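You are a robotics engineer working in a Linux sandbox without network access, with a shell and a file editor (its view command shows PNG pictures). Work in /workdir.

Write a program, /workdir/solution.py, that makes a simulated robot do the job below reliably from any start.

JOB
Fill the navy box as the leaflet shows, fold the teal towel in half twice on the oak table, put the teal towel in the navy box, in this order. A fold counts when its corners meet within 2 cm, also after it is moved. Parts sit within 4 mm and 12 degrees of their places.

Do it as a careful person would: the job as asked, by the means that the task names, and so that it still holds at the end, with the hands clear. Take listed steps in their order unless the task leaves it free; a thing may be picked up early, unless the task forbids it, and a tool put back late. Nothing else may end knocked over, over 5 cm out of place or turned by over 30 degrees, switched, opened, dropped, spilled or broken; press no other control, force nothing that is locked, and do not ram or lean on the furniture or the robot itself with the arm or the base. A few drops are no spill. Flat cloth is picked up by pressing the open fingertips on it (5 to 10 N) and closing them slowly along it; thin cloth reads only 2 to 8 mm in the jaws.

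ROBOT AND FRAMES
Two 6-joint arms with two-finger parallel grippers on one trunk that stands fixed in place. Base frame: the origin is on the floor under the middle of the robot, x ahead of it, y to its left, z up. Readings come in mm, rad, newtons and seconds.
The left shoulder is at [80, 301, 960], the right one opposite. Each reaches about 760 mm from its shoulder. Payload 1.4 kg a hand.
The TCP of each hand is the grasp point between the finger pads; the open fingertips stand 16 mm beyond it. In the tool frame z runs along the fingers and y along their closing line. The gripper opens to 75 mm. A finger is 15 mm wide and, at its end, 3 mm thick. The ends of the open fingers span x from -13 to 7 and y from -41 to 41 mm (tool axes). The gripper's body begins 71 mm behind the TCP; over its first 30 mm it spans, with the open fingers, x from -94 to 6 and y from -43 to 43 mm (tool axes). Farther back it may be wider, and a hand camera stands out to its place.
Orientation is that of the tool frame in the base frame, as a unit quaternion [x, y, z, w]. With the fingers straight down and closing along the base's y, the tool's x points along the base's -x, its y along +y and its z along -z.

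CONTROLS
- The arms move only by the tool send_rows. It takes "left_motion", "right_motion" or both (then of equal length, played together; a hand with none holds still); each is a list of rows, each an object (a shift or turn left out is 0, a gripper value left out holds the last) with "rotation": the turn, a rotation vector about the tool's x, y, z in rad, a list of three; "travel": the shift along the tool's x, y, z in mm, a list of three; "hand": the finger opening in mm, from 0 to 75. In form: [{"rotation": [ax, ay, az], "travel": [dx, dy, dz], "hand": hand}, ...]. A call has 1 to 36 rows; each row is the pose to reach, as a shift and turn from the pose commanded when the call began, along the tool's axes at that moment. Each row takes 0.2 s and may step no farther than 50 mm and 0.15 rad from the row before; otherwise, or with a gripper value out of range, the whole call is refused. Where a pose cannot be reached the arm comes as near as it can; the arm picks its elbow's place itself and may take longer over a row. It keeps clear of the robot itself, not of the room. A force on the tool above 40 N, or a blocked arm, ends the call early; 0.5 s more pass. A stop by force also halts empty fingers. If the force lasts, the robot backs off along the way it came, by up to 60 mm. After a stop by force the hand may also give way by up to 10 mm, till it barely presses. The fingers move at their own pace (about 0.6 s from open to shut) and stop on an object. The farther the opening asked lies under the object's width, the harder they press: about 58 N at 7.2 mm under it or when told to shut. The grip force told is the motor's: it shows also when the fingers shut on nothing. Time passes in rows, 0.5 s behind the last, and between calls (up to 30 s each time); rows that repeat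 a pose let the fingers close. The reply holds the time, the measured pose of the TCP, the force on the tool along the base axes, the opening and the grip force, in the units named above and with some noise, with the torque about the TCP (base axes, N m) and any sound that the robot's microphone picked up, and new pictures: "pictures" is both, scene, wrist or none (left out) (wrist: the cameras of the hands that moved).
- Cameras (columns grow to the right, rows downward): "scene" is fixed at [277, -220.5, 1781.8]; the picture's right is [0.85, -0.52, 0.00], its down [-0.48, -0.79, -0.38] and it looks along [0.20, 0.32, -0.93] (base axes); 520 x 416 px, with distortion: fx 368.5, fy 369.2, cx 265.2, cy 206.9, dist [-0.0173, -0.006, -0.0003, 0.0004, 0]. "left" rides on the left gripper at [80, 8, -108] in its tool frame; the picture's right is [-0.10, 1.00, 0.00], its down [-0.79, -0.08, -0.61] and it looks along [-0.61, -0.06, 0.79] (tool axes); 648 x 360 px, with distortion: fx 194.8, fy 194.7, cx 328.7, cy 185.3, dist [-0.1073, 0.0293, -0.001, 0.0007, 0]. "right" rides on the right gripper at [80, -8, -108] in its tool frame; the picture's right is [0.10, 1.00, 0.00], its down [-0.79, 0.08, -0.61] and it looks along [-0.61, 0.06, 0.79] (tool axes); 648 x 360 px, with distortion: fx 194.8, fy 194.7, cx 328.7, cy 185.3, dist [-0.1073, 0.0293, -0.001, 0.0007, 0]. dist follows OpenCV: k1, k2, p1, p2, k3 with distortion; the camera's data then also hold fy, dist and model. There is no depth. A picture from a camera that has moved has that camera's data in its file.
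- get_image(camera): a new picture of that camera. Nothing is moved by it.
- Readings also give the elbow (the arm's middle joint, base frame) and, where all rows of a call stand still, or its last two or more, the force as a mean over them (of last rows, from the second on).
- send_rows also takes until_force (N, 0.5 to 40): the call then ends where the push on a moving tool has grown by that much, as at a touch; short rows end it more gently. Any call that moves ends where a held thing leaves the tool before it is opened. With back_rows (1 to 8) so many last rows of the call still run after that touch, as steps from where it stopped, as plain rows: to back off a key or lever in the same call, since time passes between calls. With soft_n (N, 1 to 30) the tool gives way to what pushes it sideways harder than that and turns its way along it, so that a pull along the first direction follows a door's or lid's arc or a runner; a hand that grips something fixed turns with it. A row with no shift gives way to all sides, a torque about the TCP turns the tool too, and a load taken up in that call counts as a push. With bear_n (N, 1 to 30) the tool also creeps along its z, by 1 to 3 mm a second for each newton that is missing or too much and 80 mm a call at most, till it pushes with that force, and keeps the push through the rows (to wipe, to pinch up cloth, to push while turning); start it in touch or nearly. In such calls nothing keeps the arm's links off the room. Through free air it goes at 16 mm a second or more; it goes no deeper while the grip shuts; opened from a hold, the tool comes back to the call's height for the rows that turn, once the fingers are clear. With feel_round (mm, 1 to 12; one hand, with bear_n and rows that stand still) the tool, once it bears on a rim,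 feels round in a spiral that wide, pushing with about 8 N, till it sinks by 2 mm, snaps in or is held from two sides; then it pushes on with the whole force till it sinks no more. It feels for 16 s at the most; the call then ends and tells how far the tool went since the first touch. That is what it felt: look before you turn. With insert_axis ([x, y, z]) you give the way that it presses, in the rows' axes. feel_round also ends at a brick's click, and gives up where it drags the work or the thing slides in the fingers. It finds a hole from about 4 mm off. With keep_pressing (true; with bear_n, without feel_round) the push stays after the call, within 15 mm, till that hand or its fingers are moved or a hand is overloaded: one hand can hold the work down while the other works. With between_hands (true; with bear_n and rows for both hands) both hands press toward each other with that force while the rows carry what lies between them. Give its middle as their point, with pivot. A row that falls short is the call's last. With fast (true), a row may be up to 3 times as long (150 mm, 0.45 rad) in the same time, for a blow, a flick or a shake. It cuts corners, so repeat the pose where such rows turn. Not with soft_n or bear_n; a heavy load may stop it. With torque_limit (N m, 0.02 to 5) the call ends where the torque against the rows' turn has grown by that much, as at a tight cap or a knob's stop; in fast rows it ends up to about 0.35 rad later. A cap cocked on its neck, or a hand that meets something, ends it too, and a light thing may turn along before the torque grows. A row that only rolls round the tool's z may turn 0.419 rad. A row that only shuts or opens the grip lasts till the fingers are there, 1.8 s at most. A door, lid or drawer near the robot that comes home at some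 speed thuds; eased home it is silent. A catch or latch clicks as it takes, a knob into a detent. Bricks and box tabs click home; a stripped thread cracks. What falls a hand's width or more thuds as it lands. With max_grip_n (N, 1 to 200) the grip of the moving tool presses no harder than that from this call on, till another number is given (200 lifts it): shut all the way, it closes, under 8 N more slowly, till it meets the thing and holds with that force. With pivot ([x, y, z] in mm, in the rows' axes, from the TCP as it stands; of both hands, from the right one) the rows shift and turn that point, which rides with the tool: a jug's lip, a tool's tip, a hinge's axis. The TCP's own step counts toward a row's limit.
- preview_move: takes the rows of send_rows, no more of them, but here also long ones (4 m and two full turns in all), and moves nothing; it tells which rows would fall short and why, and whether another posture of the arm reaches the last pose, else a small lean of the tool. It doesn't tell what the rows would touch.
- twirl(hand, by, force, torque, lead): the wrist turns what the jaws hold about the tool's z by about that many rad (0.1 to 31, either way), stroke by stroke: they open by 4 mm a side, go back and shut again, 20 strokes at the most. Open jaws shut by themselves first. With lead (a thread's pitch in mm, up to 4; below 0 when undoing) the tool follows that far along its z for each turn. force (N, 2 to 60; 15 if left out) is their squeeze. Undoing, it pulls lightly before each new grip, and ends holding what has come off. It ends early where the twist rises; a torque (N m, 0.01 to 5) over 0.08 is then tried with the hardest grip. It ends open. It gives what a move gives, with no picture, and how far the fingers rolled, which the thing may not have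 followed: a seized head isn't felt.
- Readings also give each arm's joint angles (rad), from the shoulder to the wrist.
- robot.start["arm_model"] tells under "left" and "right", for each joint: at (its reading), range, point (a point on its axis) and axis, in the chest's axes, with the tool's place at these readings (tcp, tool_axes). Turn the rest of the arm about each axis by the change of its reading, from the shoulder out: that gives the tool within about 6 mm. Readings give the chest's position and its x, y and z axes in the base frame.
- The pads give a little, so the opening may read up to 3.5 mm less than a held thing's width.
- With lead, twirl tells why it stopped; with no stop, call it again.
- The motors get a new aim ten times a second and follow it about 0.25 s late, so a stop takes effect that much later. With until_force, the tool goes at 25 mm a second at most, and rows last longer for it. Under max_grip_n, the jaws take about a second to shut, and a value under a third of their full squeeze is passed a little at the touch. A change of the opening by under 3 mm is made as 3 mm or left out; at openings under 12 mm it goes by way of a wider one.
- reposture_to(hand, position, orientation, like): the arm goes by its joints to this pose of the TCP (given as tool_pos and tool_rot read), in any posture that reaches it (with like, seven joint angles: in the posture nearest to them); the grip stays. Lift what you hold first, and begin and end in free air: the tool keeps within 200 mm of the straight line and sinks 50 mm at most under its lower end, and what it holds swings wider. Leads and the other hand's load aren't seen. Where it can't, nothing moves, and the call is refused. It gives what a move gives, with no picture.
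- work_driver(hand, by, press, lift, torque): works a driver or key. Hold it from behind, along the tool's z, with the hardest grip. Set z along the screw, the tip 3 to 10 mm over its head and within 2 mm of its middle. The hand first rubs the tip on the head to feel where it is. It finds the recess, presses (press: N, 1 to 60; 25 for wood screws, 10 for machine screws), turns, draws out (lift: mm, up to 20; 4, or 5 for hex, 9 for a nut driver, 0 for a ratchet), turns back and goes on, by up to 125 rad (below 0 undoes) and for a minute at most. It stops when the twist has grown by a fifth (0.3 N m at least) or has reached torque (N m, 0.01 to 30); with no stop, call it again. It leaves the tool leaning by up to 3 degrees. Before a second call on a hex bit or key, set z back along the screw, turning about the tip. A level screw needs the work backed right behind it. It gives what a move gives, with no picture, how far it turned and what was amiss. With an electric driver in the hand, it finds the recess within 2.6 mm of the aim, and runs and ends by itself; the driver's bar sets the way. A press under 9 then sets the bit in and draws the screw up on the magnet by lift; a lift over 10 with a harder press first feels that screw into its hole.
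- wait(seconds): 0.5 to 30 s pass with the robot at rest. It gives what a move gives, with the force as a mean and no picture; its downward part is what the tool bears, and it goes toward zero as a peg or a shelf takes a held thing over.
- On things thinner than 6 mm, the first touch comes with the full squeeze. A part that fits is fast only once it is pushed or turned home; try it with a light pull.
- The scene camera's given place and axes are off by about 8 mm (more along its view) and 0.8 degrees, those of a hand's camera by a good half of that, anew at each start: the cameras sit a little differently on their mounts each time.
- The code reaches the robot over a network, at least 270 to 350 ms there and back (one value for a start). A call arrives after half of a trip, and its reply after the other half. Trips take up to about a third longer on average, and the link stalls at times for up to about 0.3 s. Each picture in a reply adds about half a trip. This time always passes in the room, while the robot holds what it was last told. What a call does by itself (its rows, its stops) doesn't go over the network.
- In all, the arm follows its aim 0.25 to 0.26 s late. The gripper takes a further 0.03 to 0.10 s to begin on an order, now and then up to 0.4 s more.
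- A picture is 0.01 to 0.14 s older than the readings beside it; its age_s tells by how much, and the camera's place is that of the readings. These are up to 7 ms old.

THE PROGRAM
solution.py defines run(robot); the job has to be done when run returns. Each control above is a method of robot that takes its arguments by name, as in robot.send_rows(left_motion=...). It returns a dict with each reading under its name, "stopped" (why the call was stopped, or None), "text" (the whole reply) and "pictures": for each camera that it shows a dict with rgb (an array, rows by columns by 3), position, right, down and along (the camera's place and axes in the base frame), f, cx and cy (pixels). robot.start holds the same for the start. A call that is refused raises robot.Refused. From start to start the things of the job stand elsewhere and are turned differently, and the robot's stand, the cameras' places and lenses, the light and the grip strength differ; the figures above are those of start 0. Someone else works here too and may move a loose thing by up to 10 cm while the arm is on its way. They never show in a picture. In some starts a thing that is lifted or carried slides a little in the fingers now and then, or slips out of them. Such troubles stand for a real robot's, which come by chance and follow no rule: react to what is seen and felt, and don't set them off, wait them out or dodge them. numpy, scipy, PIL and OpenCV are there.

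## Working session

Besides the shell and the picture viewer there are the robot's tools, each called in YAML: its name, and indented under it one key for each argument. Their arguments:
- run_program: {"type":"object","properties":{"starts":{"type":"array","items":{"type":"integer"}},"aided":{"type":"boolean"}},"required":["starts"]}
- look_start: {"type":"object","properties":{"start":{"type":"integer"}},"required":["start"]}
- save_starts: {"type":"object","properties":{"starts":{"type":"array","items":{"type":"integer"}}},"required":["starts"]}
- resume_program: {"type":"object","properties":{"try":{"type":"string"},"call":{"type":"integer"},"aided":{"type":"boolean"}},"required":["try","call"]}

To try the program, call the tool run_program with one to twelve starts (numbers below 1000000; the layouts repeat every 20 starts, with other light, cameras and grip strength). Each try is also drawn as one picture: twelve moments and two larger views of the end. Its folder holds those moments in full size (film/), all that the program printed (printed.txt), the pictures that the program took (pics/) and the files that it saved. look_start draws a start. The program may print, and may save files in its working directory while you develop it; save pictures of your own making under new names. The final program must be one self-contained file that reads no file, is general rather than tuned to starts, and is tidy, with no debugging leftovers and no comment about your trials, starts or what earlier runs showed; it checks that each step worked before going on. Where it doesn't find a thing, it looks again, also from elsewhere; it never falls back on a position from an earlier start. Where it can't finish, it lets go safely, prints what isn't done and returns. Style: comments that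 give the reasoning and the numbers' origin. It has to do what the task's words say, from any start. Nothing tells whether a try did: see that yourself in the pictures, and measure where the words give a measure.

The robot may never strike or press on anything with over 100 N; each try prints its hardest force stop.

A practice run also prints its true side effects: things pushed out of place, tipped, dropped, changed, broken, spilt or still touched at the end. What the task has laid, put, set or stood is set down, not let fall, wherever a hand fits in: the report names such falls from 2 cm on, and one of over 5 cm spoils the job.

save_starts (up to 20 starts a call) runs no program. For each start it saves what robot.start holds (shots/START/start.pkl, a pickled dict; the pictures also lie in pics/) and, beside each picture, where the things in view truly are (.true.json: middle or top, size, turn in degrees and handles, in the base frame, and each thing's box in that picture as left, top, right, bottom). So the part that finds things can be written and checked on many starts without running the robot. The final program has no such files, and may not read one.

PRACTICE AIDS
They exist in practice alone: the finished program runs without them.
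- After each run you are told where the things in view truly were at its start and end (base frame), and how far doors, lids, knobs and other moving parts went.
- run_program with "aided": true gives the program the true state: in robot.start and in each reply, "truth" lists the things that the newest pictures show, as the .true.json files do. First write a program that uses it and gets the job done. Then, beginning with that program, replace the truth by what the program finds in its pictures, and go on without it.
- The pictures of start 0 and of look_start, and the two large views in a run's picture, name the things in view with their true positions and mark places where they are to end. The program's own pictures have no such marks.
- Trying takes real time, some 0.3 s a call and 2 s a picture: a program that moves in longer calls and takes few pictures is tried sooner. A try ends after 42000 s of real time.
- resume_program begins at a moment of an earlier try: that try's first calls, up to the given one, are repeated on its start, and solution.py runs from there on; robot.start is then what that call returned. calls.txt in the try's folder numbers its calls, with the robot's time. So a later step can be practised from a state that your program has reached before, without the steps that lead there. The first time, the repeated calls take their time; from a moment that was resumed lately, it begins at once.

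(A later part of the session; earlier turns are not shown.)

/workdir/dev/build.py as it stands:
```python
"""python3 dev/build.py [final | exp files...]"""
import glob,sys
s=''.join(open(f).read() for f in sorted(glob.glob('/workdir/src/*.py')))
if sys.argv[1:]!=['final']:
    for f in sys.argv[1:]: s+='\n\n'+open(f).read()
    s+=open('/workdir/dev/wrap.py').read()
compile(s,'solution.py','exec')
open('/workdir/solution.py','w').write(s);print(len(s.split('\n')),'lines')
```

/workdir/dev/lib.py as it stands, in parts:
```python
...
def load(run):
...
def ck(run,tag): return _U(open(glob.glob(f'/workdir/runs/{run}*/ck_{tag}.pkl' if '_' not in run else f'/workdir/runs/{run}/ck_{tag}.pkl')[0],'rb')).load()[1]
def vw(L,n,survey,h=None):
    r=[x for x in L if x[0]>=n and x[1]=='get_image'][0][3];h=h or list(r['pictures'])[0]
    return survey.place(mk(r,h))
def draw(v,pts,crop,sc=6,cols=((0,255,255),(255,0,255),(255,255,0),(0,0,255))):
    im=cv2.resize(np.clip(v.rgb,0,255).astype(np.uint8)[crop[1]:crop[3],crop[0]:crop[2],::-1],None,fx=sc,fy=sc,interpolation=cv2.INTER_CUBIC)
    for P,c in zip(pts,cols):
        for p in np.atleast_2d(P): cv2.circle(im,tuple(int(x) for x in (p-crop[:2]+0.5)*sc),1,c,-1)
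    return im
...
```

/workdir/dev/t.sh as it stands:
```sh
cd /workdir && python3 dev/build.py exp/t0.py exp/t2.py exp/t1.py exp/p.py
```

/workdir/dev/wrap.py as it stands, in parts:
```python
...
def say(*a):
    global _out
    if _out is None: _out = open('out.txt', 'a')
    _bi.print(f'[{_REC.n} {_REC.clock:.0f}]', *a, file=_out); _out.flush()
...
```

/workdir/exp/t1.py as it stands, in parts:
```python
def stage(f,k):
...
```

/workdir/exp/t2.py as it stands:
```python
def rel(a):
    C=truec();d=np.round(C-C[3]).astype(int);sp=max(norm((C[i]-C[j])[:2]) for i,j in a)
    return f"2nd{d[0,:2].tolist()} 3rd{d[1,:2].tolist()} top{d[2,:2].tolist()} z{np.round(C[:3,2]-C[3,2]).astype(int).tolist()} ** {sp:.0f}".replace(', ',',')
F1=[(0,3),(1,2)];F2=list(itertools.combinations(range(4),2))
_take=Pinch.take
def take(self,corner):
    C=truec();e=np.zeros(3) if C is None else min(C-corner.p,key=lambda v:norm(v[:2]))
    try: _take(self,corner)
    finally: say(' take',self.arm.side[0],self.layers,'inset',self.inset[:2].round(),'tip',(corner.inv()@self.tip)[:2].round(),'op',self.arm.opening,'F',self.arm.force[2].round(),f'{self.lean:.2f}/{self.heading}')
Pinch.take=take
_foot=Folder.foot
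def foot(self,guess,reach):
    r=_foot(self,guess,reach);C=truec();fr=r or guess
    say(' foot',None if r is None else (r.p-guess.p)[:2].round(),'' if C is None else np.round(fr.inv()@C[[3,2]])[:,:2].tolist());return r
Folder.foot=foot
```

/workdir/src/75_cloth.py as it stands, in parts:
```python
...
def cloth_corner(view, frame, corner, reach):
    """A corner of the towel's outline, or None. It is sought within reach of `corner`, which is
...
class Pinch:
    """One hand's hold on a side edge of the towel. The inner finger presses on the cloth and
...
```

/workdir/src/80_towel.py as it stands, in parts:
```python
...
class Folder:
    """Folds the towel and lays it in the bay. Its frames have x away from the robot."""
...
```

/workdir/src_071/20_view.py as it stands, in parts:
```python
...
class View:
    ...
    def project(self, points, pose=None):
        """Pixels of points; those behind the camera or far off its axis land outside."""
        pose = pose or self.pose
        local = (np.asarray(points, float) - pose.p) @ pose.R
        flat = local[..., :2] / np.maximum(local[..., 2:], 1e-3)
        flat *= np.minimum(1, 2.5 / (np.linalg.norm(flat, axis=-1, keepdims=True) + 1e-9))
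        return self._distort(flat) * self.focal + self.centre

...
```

```bash
cd /workdir; cat exp/t1.py exp/t0.py
```

```text
def stage(f,k):
    try: (f.first_fold,f.second_fold,f.lay_in_box)[k]()
    except Lost: say('LOST');f.put_down();f.find();raise
    f.find();C=truec()
    ex=''
    if k==0:
        d=np.round(C[0]-C[3]),np.round(C[1]-C[2]);ex=f'L{d[0][:2]} R{d[1][:2]} gap{(f.bench.box.inv()@C[1:3])[:,1].min()-125:.0f}'
    else: ex=rel(F2)
    if k==2: ex+=f' bay{(f.bench.box.inv()@f.frame.p-BAY_MIDDLE)[:2].round()}'
    say('STAGE',k,f.size.round(),ex);checkpoint(f'f{k+1}',f)
def run(robot):
    bench=Bench(robot);bench.look_round();setoff(bench);Carrier(bench).put_aside(Folder(bench).bed());checkpoint('look',bench)
    f=Folder(bench);f.find();say('open',f.size.round())
    body(f)
def truec():
    t=_REC.truth.get('teal towel');return None if not t else np.array(t[0]['own_corners'])+OFF
def tc(frame=None):
    C=truec()
    if C is None: return ''
    if frame is not None: C=Pose(frame.p*[1,1,0]+[0,0,740],frame.R).inv()@C
    return str(np.round(C).astype(int).tolist()).replace(' ','')+f" top{_REC.truth['teal towel'][0]['top_z']-740:.0f}"
OFF=np.zeros(3)
def setoff(bench):
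    """truth -> survey frame, from box and block"""
    global OFF
    OFF=np.mean([bench.marks[k].pose.p-_REC.truth[n][0]['centre'] for k,n in(('box','navy box'),('block','wooden stock block')) if n in _REC.truth],0)*[1,1,0];bench.OFF=OFF
def resume(path,robot):
    global OFF
    s=restore('/workdir/runs/'+path+'.pkl');f=s[0] if isinstance(s,tuple) else s;b=getattr(f,'bench',f);b.rig.robot=robot;OFF=getattr(b,'OFF',OFF)
    return s
Arm.push=0.0
```

```bash
cd /workdir && cat > exp/p.py <<'E'
import os
def body(f):
    k=int(os.getcwd().split('start')[-1].split('/')[0])
    step=(4.5,5.5,6.5)[k%3];_i=Pinch.__init__
    def init(s,*a):
        _i(s,*a)
        if s.layers==2: s.step=step
    Pinch.__init__=init;Folder.SHORT=-4.0;say('NOTE step',step)
    for k in range(2): stage(f,k)
E
sh dev/t.sh
```

```text
2500 lines
```

run_program:
  starts: [64,66,68,69,70,56,62,61,72]
  aided: true

```text
start 64: the program ran to its end; ended at 266 s after 147 calls; force stops 0; side effects: none; picture: runs/081_start64/film.png
truly, at the start (base frame, mm): white gift ball middle [363.0, 558.0, 761.0], turned 81.0 degrees; yellow gift ball middle [232.0, 397.0, 761.0], turned -93.0 degrees; pink gift ball middle [465.0, 548.0, 761.0], turned 68.0 degrees; orange golf tee middle [297.0, 391.0, 781.0], turned -98.0 degrees; orange golf tee middle [332.0, 387.0, 781.0], turned -98.0 degrees; orange golf tee middle [368.0, 383.0, 781.0], turned -98.0 degrees; orange golf tee middle [403.0, 378.0, 781.0], turned -98.0 degrees; silver pitch repairer middle [451.0, 370.0, 782.0], turned -98.0 degrees; red ball marker middle [500.0, 364.0, 766.0], turned -98.0 degrees; teal towel middle [363.0, 115.0, 743.0], its own corners [[207.0, 303.0, 743.0], [231.0, -76.0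, 743.0], [510.0, -69.0, 743.0], [485.0, 311.0, 745.0]], 100% lying open; oak table top [540.0, 100.0, 740.0], turned -90.0 degrees; navy box top [461.0, -235.0, 746.0], turned -90.0 degrees; wooden stock block middle [407.0, 414.0, 751.0], turned -98.0 degrees; navy box middle [400.0, -235.0, 757.0], turned -90.0 degrees; leaflet middle [702.0, 101.0, 873.0], turned -86.0 degrees
truly, at the end (base frame, mm): white gift ball middle [495.0, 510.0, 773.0], turned 76.0 degrees; yellow gift ball middle [232.0, 397.0, 761.0], turned -93.0 degrees; pink gift ball middle [335.0, 522.0, 773.0], turned 84.0 degrees; orange golf tee middle [300.0, 453.0, 781.0], turned -92.0 degrees; orange golf tee middle [336.0, 454.0, 781.0], turned -96.0 degrees; orange golf tee middle [372.0, 451.0, 781.0], turned -96.0 degrees; orange golf tee middle [408.0, 448.0, 781.0], turned -96.0 degrees; silver pitch repairer middle [453.0, 446.0, 783.0], turned -94.0 degrees; red ball marker middle [504.0, 440.0, 766.0], turned -95.0 degrees; teal towel middle [428.0, 268.0, 752.0], its own corners [[379.0, 378.0, 744.0], [379.0, 369.0, 763.0], [385.0, 358.0, 768.0], [373.0, 368.0, 743.0]], 28% lying open; oak table top [540.0, 100.0, 740.0], turned -90.0 degrees; navy box top [461.0, -235.0, 746.0], turned -90.0 degrees; wooden stock block middle [408.0, 484.0, 751.0], turned -94.0 degrees; navy box middle [400.0, -235.0, 757.0], turned -90.0 degrees; leaflet middle [702.0, 101.0, 873.0], turned -86.0 degrees

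start 66: the program ran to its end; ended at 267 s after 140 calls; force stops 0; side effects: none; picture: runs/081_start66/film.png
truly, at the start (base frame, mm): white gift ball middle [732.0, 383.0, 761.0], turned -121.0 degrees; yellow gift ball middle [488.0, 523.0, 761.0], turned -53.0 degrees; pink gift ball middle [414.0, 453.0, 761.0], turned 97.0 degrees; orange golf tee middle [369.0, 295.0, 781.0], turned -90.0 degrees; orange golf tee middle [404.0, 296.0, 781.0], turned -90.0 degrees; orange golf tee middle [440.0, 296.0, 781.0], turned -90.0 degrees; orange golf tee middle [476.0, 296.0, 781.0], turned -90.0 degrees; silver pitch repairer middle [524.0, 295.0, 782.0], turned -90.0 degrees; red ball marker middle [574.0, 295.0, 766.0], turned -90.0 degrees; teal towel middle [514.0, 6.0, 743.0], its own corners [[382.0, 212.0, 743.0], [360.0, -168.0, 743.0], [637.0, -194.0, 743.0], [659.0, 186.0, 745.0]], 100% lying open; oak table top [640.0, 0.0, 740.0], turned -90.0 degrees; navy box top [561.0, -335.0, 746.0], turned -90.0 degrees; navy box middle [500.0, -335.0, 757.0], turned -90.0 degrees; wooden stock block middle [475.0, 332.0, 751.0], turned -90.0 degrees
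truly, at the end (base frame, mm): white gift ball middle [732.0, 383.0, 761.0], turned -121.0 degrees; yellow gift ball middle [565.0, 492.0, 773.0], turned 16.0 degrees; pink gift ball middle [405.0, 501.0, 773.0], turned 112.0 degrees; orange golf tee middle [371.0, 434.0, 781.0], turned -94.0 degrees; orange golf tee middle [405.0, 432.0, 781.0], turned -96.0 degrees; orange golf tee middle [442.0, 430.0, 781.0], turned -93.0 degrees; orange golf tee middle [478.0, 428.0, 781.0], turned -92.0 degrees; silver pitch repairer middle [525.0, 424.0, 782.0], turned -93.0 degrees; teal towel middle [413.0, 257.0, 752.0], its own corners [[356.0, 362.0, 746.0], [355.0, 347.0, 762.0], [354.0, 338.0, 766.0], [356.0, 354.0, 743.0]], 28% lying open; oak table top [640.0, 0.0, 740.0], turned -90.0 degrees; navy box top [561.0, -335.0, 746.0], turned -90.0 degrees; wooden stock block middle [478.0, 464.0, 751.0], turned -93.0 degrees; navy box middle [500.0, -335.0, 757.0], turned -90.0 degrees

start 68: the program ran to its end; ended at 200 s after 110 calls; force stops 0; side effects: none; picture: runs/081_start68/film.png
truly, at the start (base frame, mm): white gift ball middle [649.0, 503.0, 761.0], turned -113.0 degrees; yellow gift ball middle [612.0, 366.0, 761.0], turned -71.0 degrees; pink gift ball middle [415.0, 590.0, 761.0], turned 15.0 degrees; orange golf tee middle [315.0, 341.0, 781.0], turned -90.0 degrees; orange golf tee middle [350.0, 342.0, 781.0], turned -90.0 degrees; orange golf tee middle [386.0, 342.0, 781.0], turned -90.0 degrees; orange golf tee middle [422.0, 342.0, 781.0], turned -90.0 degrees; silver pitch repairer middle [470.0, 341.0, 782.0], turned -90.0 degrees; red ball marker middle [520.0, 341.0, 766.0], turned -90.0 degrees; teal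 towel middle [506.0, 89.0, 743.0], its own corners [[352.0, 279.0, 743.0], [372.0, -101.0, 743.0], [651.0, -96.0, 743.0], [630.0, 284.0, 745.0]], 100% lying open; oak table top [590.0, 50.0, 740.0], turned -90.0 degrees; navy box top [511.0, -285.0, 746.0], turned -90.0 degrees; navy box middle [450.0, -285.0, 757.0], turned -90.0 degrees; wooden stock block middle [421.0, 379.0, 751.0], turned -90.0 degrees
truly, at the end (base frame, mm): white gift ball middle [649.0, 503.0, 761.0], turned -113.0 degrees; yellow gift ball middle [612.0, 366.0, 761.0], turned -71.0 degrees; pink gift ball middle [415.0, 590.0, 761.0], turned 15.0 degrees; orange golf tee middle [311.0, 400.0, 781.0], turned -90.0 degrees; orange golf tee middle [347.0, 403.0, 781.0], turned -91.0 degrees; orange golf tee middle [383.0, 403.0, 781.0], turned -91.0 degrees; orange golf tee middle [419.0, 402.0, 781.0], turned -91.0 degrees; silver pitch repairer middle [467.0, 401.0, 782.0], turned -90.0 degrees; red ball marker middle [518.0, 402.0, 766.0], turned -90.0 degrees; teal towel middle [368.0, 211.0, 753.0], its own corners [[303.0, 312.0, 748.0], [307.0, 300.0, 764.0], [308.0, 289.0, 764.0], [303.0, 306.0, 743.0]], 28% lying open; oak table top [590.0, 50.0, 740.0], turned -90.0 degrees; navy box top [511.0, -285.0, 746.0], turned -90.0 degrees; wooden stock block middle [419.0, 438.0, 751.0], turned -90.0 degrees; navy box middle [450.0, -285.0, 757.0], turned -90.0 degrees

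start 69: the program ran to its end; ended at 222 s after 109 calls; force stops 0; side effects: none; picture: runs/081_start69/film.png
truly, at the start (base frame, mm): white gift ball middle [271.0, 455.0, 761.0], turned -138.0 degrees; yellow gift ball middle [720.0, 427.0, 761.0], turned 55.0 degrees; pink gift ball middle [629.0, 578.0, 761.0], turned 149.0 degrees; orange golf tee middle [325.0, 369.0, 781.0], turned -88.0 degrees; orange golf tee middle [360.0, 371.0, 781.0], turned -88.0 degrees; orange golf tee middle [396.0, 373.0, 781.0], turned -88.0 degrees; orange golf tee middle [432.0, 374.0, 781.0], turned -88.0 degrees; silver pitch repairer middle [480.0, 375.0, 782.0], turned -88.0 degrees; red ball marker middle [530.0, 377.0, 766.0], turned -88.0 degrees; teal towel middle [406.0, 129.0, 743.0], its own corners [[248.0, 315.0, 743.0], [277.0, -64.0, 743.0], [555.0, -53.0, 743.0], [526.0, 326.0, 745.0]], 100% lying open; oak table top [590.0, 100.0, 740.0], turned -90.0 degrees; navy box top [511.0, -235.0, 746.0], turned -90.0 degrees; navy box middle [450.0, -235.0, 757.0], turned -90.0 degrees; wooden stock block middle [429.0, 411.0, 751.0], turned -88.0 degrees
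truly, at the end (base frame, mm): white gift ball middle [271.0, 455.0, 761.0], turned -138.0 degrees; yellow gift ball middle [720.0, 427.0, 761.0], turned 55.0 degrees; pink gift ball middle [629.0, 578.0, 761.0], turned 149.0 degrees; orange golf tee middle [322.0, 423.0, 781.0], turned -89.0 degrees; orange golf tee middle [358.0, 424.0, 781.0], turned -88.0 degrees; orange golf tee middle [395.0, 424.0, 781.0], turned -90.0 degrees; orange golf tee middle [431.0, 426.0, 781.0], turned -91.0 degrees; silver pitch repairer middle [477.0, 430.0, 782.0], turned -88.0 degrees; teal towel middle [370.0, 242.0, 752.0], its own corners [[299.0, 339.0, 746.0], [300.0, 327.0, 758.0], [301.0, 317.0, 764.0], [297.0, 330.0, 743.0]], 28% lying open; oak table top [590.0, 100.0, 740.0], turned -90.0 degrees; navy box top [511.0, -235.0, 746.0], turned -90.0 degrees; wooden stock block middle [427.0, 465.0, 751.0], turned -88.0 degrees; navy box middle [450.0, -235.0, 757.0], turned -90.0 degrees

start 70: the program ran to its end; ended at 233 s after 123 calls; force stops 0; side effects: none; picture: runs/081_start70/film.png
truly, at the start (base frame, mm): white gift ball middle [520.0, 449.0, 761.0], turned -154.0 degrees; yellow gift ball middle [711.0, 340.0, 761.0], turned -168.0 degrees; pink gift ball middle [628.0, 257.0, 761.0], turned -13.0 degrees; orange golf tee middle [351.0, 289.0, 781.0], turned -92.0 degrees; orange golf tee middle [387.0, 290.0, 781.0], turned -92.0 degrees; orange golf tee middle [423.0, 288.0, 781.0], turned -92.0 degrees; orange golf tee middle [459.0, 287.0, 781.0], turned -92.0 degrees; silver pitch repairer middle [506.0, 285.0, 782.0], turned -92.0 degrees; red ball marker middle [557.0, 283.0, 766.0], turned -92.0 degrees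; teal towel middle [558.0, 37.0, 743.0], its own corners [[421.0, 239.0, 743.0], [409.0, -141.0, 743.0], [686.0, -160.0, 743.0], [699.0, 220.0, 745.0]], 100% lying open; oak table top [640.0, 0.0, 740.0], turned -90.0 degrees; navy box top [561.0, -335.0, 746.0], turned -90.0 degrees; wooden stock block middle [458.0, 324.0, 751.0], turned -92.0 degrees; navy box middle [500.0, -335.0, 757.0], turned -90.0 degrees
truly, at the end (base frame, mm): white gift ball middle [383.0, 498.0, 773.0], turned -132.0 degrees; yellow gift ball middle [711.0, 340.0, 761.0], turned -168.0 degrees; pink gift ball middle [628.0, 257.0, 761.0], turned -13.0 degrees; orange golf tee middle [349.0, 430.0, 781.0], turned -91.0 degrees; orange golf tee middle [385.0, 429.0, 781.0], turned -92.0 degrees; orange golf tee middle [421.0, 428.0, 781.0], turned -91.0 degrees; orange golf tee middle [457.0, 427.0, 781.0], turned -91.0 degrees; silver pitch repairer middle [502.0, 423.0, 782.0], turned -92.0 degrees; red ball marker middle [554.0, 423.0, 766.0], turned -92.0 degrees; teal towel middle [408.0, 241.0, 755.0], its own corners [[339.0, 327.0, 748.0], [346.0, 332.0, 764.0], [346.0, 320.0, 772.0], [341.0, 318.0, 743.0]], 26% lying open; oak table top [640.0, 0.0, 740.0], turned -90.0 degrees; navy box top [561.0, -335.0, 746.0], turned -90.0 degrees; wooden stock block middle [456.0, 462.0, 751.0], turned -92.0 degrees; navy box middle [500.0, -335.0, 757.0], turned -90.0 degrees

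start 56: the program ran to its end; ended at 237 s after 123 calls; force stops 0; side effects: none; picture: runs/081_start56/film.png
truly, at the start (base frame, mm): white gift ball middle [692.0, 350.0, 761.0], turned -152.0 degrees; yellow gift ball middle [616.0, 491.0, 761.0], turned 177.0 degrees; pink gift ball middle [372.0, 510.0, 761.0], turned -47.0 degrees; orange golf tee middle [319.0, 345.0, 781.0], turned -90.0 degrees; orange golf tee middle [354.0, 346.0, 781.0], turned -90.0 degrees; orange golf tee middle [390.0, 346.0, 781.0], turned -90.0 degrees; orange golf tee middle [426.0, 346.0, 781.0], turned -90.0 degrees; silver pitch repairer middle [474.0, 345.0, 782.0], turned -90.0 degrees; red ball marker middle [524.0, 345.0, 766.0], turned -90.0 degrees; teal towel middle [473.0, 55.0, 743.0], its own corners [[328.0, 252.0, 743.0], [331.0, -129.0, 743.0], [609.0, -136.0, 743.0], [606.0, 244.0, 745.0]], 100% lying open; oak table top [590.0, 50.0, 740.0], turned -90.0 degrees; navy box top [511.0, -285.0, 746.0], turned -90.0 degrees; wooden stock block middle [425.0, 382.0, 751.0], turned -90.0 degrees; navy box middle [450.0, -285.0, 757.0], turned -90.0 degrees
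truly, at the end (base frame, mm): white gift ball middle [692.0, 350.0, 761.0], turned -152.0 degrees; yellow gift ball middle [616.0, 491.0, 761.0], turned 177.0 degrees; pink gift ball middle [351.0, 496.0, 773.0], turned -30.0 degrees; orange golf tee middle [320.0, 425.0, 781.0], turned -89.0 degrees; orange golf tee middle [356.0, 427.0, 781.0], turned -90.0 degrees; orange golf tee middle [392.0, 427.0, 781.0], turned -90.0 degrees; orange golf tee middle [428.0, 427.0, 781.0], turned -91.0 degrees; silver pitch repairer middle [473.0, 426.0, 782.0], turned -90.0 degrees; red ball marker middle [525.0, 425.0, 766.0], turned -90.0 degrees; teal towel middle [364.0, 230.0, 752.0], its own corners [[296.0, 325.0, 748.0], [300.0, 315.0, 763.0], [299.0, 306.0, 765.0], [298.0, 317.0, 743.0]], 28% lying open; oak table top [590.0, 50.0, 740.0], turned -90.0 degrees; navy box top [511.0, -285.0, 746.0], turned -90.0 degrees; wooden stock block middle [426.0, 463.0, 751.0], turned -90.0 degrees; navy box middle [450.0, -285.0, 757.0], turned -90.0 degrees

start 62: the program ran to its end; ended at 251 s after 128 calls; force stops 0; side effects: none; picture: runs/081_start62/film.png
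truly, at the start (base frame, mm): white gift ball middle [267.0, 434.0, 761.0], turned -61.0 degrees; yellow gift ball middle [591.0, 507.0, 761.0], turned -176.0 degrees; pink gift ball middle [339.0, 548.0, 761.0], turned 150.0 degrees; orange golf tee middle [350.0, 321.0, 781.0], turned -92.0 degrees; orange golf tee middle [386.0, 322.0, 781.0], turned -92.0 degrees; orange golf tee middle [422.0, 320.0, 781.0], turned -92.0 degrees; orange golf tee middle [458.0, 319.0, 781.0], turned -92.0 degrees; silver pitch repairer middle [506.0, 317.0, 782.0], turned -92.0 degrees; red ball marker middle [556.0, 315.0, 766.0], turned -92.0 degrees; teal towel middle [381.0, 89.0, 743.0], its own corners [[245.0, 292.0, 743.0], [230.0, -88.0, 743.0], [508.0, -109.0, 743.0], [523.0, 271.0, 745.0]], 100% lying open; oak table top [540.0, 50.0, 740.0], turned -90.0 degrees; navy box top [461.0, -285.0, 746.0], turned -90.0 degrees; navy box middle [400.0, -285.0, 757.0], turned -90.0 degrees; wooden stock block middle [458.0, 356.0, 751.0], turned -92.0 degrees
truly, at the end (base frame, mm): white gift ball middle [267.0, 434.0, 761.0], turned -61.0 degrees; yellow gift ball middle [385.0, 473.0, 773.0], turned -155.0 degrees; pink gift ball middle [339.0, 548.0, 761.0], turned 150.0 degrees; orange golf tee middle [351.0, 405.0, 781.0], turned -92.0 degrees; orange golf tee middle [386.0, 404.0, 781.0], turned -93.0 degrees; orange golf tee middle [422.0, 403.0, 781.0], turned -91.0 degrees; orange golf tee middle [459.0, 402.0, 781.0], turned -96.0 degrees; silver pitch repairer middle [506.0, 400.0, 782.0], turned -91.0 degrees; red ball marker middle [559.0, 400.0, 766.0], turned -91.0 degrees; teal towel middle [360.0, 216.0, 753.0], its own corners [[284.0, 302.0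, 748.0], [294.0, 305.0, 761.0], [288.0, 294.0, 760.0], [285.0, 294.0, 743.0]], 28% lying open; oak table top [540.0, 50.0, 740.0], turned -90.0 degrees; navy box top [461.0, -285.0, 746.0], turned -90.0 degrees; wooden stock block middle [459.0, 439.0, 751.0], turned -91.0 degrees; navy box middle [400.0, -285.0, 757.0], turned -90.0 degrees

start 61: the program ran to its end; ended at 257 s after 134 calls; force stops 0; side effects: none; picture: runs/081_start61/film.png
truly, at the start (base frame, mm): white gift ball middle [305.0, 432.0, 761.0], turned 110.0 degrees; yellow gift ball middle [629.0, 479.0, 761.0], turned 8.0 degrees; pink gift ball middle [480.0, 465.0, 773.0], turned -180.0 degrees; orange golf tee middle [369.0, 395.0, 781.0], turned -90.0 degrees; orange golf tee middle [404.0, 396.0, 781.0], turned -90.0 degrees; orange golf tee middle [440.0, 396.0, 781.0], turned -90.0 degrees; orange golf tee middle [476.0, 396.0, 781.0], turned -90.0 degrees; silver pitch repairer middle [524.0, 395.0, 782.0], turned -90.0 degrees; red ball marker middle [574.0, 395.0, 766.0], turned -90.0 degrees; teal towel middle [525.0, 139.0, 743.0], its own corners [[379.0, 335.0, 743.0], [383.0, -45.0, 743.0], [662.0, -53.0, 743.0], [658.0, 328.0, 745.0]], 100% lying open; oak table top [640.0, 100.0, 740.0], turned -90.0 degrees; navy box top [561.0, -235.0, 746.0], turned -90.0 degrees; wooden stock block middle [475.0, 432.0, 751.0], turned -90.0 degrees; navy box middle [500.0, -235.0, 757.0], turned -90.0 degrees
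truly, at the end (base frame, mm): white gift ball middle [305.0, 432.0, 761.0], turned 110.0 degrees; yellow gift ball middle [632.0, 480.0, 761.0], turned -18.0 degrees; pink gift ball middle [408.0, 528.0, 773.0], turned 151.0 degrees; orange golf tee middle [377.0, 460.0, 781.0], turned -89.0 degrees; orange golf tee middle [413.0, 459.0, 781.0], turned -89.0 degrees; orange golf tee middle [449.0, 459.0, 781.0], turned -90.0 degrees; orange golf tee middle [485.0, 459.0, 781.0], turned -90.0 degrees; silver pitch repairer middle [531.0, 456.0, 782.0], turned -91.0 degrees; red ball marker middle [582.0, 457.0, 766.0], turned -91.0 degrees; teal towel middle [415.0, 272.0, 753.0], its own corners [[349.0, 362.0, 751.0], [356.0, 356.0, 774.0], [361.0, 349.0, 775.0], [352.0, 365.0, 743.0]], 28% lying open; oak table top [640.0, 100.0, 740.0], turned -90.0 degrees; navy box top [561.0, -235.0, 746.0], turned -90.0 degrees; wooden stock block middle [483.0, 494.0, 751.0], turned -91.0 degrees; navy box middle [500.0, -235.0, 757.0], turned -90.0 degrees

start 72: the program ran to its end; ended at 217 s after 112 calls; force stops 0; side effects: none; picture: runs/081_start72/film.png
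truly, at the start (base frame, mm): white gift ball middle [381.0, 582.0, 761.0], turned -11.0 degrees; yellow gift ball middle [665.0, 368.0, 761.0], turned -10.0 degrees; pink gift ball middle [597.0, 580.0, 761.0], turned -14.0 degrees; orange golf tee middle [309.0, 384.0, 781.0], turned -95.0 degrees; orange golf tee middle [345.0, 382.0, 781.0], turned -95.0 degrees; orange golf tee middle [381.0, 379.0, 781.0], turned -95.0 degrees; orange golf tee middle [416.0, 376.0, 781.0], turned -95.0 degrees; silver pitch repairer middle [464.0, 371.0, 782.0], turned -95.0 degrees; red ball marker middle [514.0, 367.0, 766.0], turned -95.0 degrees; teal towel middle [470.0, 98.0, 743.0], its own corners [[326.0, 296.0, 743.0], [327.0, -85.0, 743.0], [605.0, -95.0, 743.0], [604.0, 286.0, 745.0]], 100% lying open; oak table top [590.0, 100.0, 740.0], turned -90.0 degrees; navy box top [511.0, -235.0, 746.0], turned -90.0 degrees; wooden stock block middle [418.0, 413.0, 751.0], turned -95.0 degrees; navy box middle [450.0, -235.0, 757.0], turned -90.0 degrees
truly, at the end (base frame, mm): white gift ball middle [381.0, 582.0, 761.0], turned -11.0 degrees; yellow gift ball middle [665.0, 368.0, 761.0], turned -10.0 degrees; pink gift ball middle [597.0, 580.0, 761.0], turned -14.0 degrees; orange golf tee middle [307.0, 443.0, 781.0], turned -97.0 degrees; orange golf tee middle [342.0, 440.0, 781.0], turned -96.0 degrees; orange golf tee middle [379.0, 436.0, 781.0], turned -94.0 degrees; orange golf tee middle [415.0, 433.0, 781.0], turned -95.0 degrees; silver pitch repairer middle [461.0, 428.0, 782.0], turned -95.0 degrees; teal towel middle [358.0, 235.0, 753.0], its own corners [[291.0, 330.0, 748.0], [296.0, 324.0, 764.0], [296.0, 312.0, 765.0], [293.0, 323.0,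 743.0]], 28% lying open; oak table top [590.0, 100.0, 740.0], turned -90.0 degrees; navy box top [511.0, -235.0, 746.0], turned -90.0 degrees; wooden stock block middle [418.0, 469.0, 751.0], turned -95.0 degrees; navy box middle [450.0, -235.0, 757.0], turned -90.0 degrees
```

```bash
cd /workdir && python3 dev/pinch2.py 081
```

```text
81_64 0 op5.8 R15 b56 z9.1/3.4 Fi1.2 Fo6.3 sk-6 ze10 3rd[6,1] top[12,-10]
81_66 0 op6.1 R14 b52 z8.3/3.7 Fi2.8 Fo4.8 sk-7 ze8 3rd[-1,-7] top[-2,-16]
81_61 0 op6.2 R13 b50 z9.2/4.0 Fi1.4 Fo5.4 sk-12 ze9 3rd[4,-9] top[9,-16]
81_56 0 op6.6 R12 b55 z10.6/4.3 Fi0.9 Fo7.7 sk-15 ze10 3rd[2,-2] top[1,-11]
81_62 0 op7.6 R12 b63 z10.3/3.7 Fi0.6 Fo7.2 sk-12 ze12 3rd[9,11] top[3,0]
81_72 0 op7.7 R11 b57 z7.4/2.5 Fi2.2 Fo7.6 sk-11 ze7 3rd[3,1] top[3,-11]
81_68 0 op7.8 R12 b53 z11.0/4.4 Fi1.5 Fo6.3 sk-6 ze11 3rd[4,-6] top[5,-17]
81_69 0 op8.2 R13 b58 z8.3/3.7 Fi2.9 Fo4.0 sk-7 ze10 3rd[3,-3] top[4,-13]
81_70 0 op8.5 R13 b60 z9.2/4.0 Fi2.5 Fo6.5 sk-11 ze8 3rd[5,14] top[5,2]
```

```bash
cd /workdir; cat > dev/x.py <<'E'
from lib import *
ims=[]
for s in (62,70,69,72,64,56,68,66,61):
    run=f'081_start{s}';L=load(run);f=ck(run,'f1');S=f.rig.survey
    n0=int([l for l in open(f'runs/{run}/out.txt') if ' 2 inset' in l][0][1:].split()[0]);o=f'{s}'
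    xs=[[x for x in L if x[0]<n0 and x[1]=='get_image'][-1],[x for x in L if x[0]>n0 and x[1]=='get_image'][0]]
    for x,c,k in zip(xs,(np.r_[f.size*[-.5,-.5],6],np.array([-70,190,6.])),(2,0)):
        v=vw(L,x[0],S);p=cloth_corner(v,f.frame,c,30);C=np.array([t for t in x[3]['truth'] if t['name']=='teal towel'][0]['own_corners'])+f.bench.OFF
        o+=f' {None if p is None else (p-C[k])[:2].round()}'
        if p is None: p=C[k]
        if s in(62,70,66,61):
            u=v.project(p).astype(int);u=np.maximum(u,[50,25]);ims.append(draw(v,[v.project(p),v.project(C)],np.array([u[0]-50,u[1]-25,u[0]+50,u[1]+55]),4))
    print(o)
cv2.imwrite('view/a.png',np.vstack([np.hstack(ims[0::2]),np.hstack(ims[1::2])]))
E
python3 dev/x.py
```

```text
62 [-2.  1.] [1. 3.]
70 [-4. -0.] [4. 1.]
69 [ 2. -2.] [-3. -1.]
72 [-5. -5.] [-2.  1.]
64 [-6.  3.] [-9.  4.]
56 [-1. -4.] [ 1. -2.]
68 [ 2. -5.] [ 3. -2.]
66 [-3. -6.] [ 0. -2.]
61 [-10.  -7.] [-5. -2.]
```

View /workdir/view/a.png

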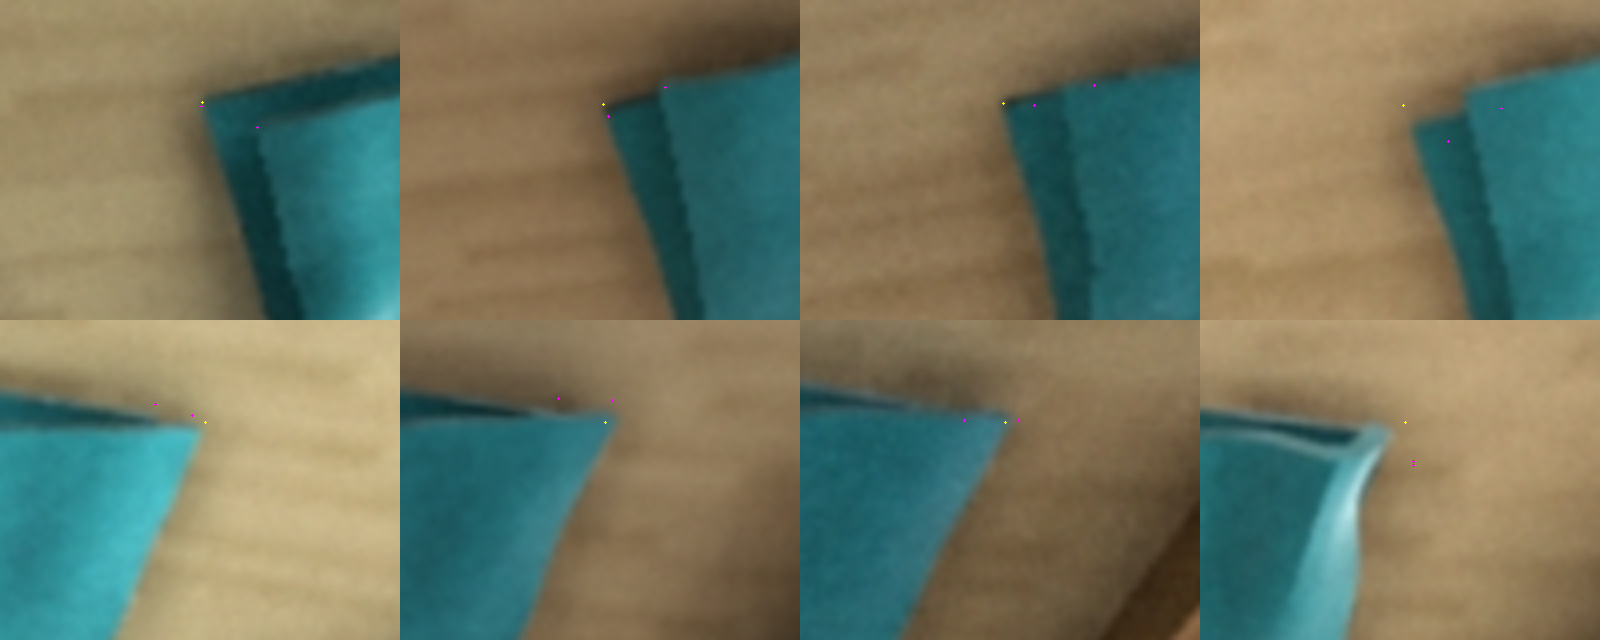

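```bash
cd /workdir; cat > exp/p.py <<'E'
import os
def body(f):
    k=int(os.getcwd().split('start')[-1].split('/')[0])
    _i=Pinch.__init__
    def init(s,*a):
        _i(s,*a)
        if s.layers==2: s.step=5.5
    Pinch.WAYS[2]=((62.,52.,8.,.42),(75.,66.,8.,.42))[k%2]
    Pinch.__init__=init;Folder.SHORT=-10.0
    for k in range(2): stage(f,k)
E
sh dev/t.sh
```

```text
2501 lines
```

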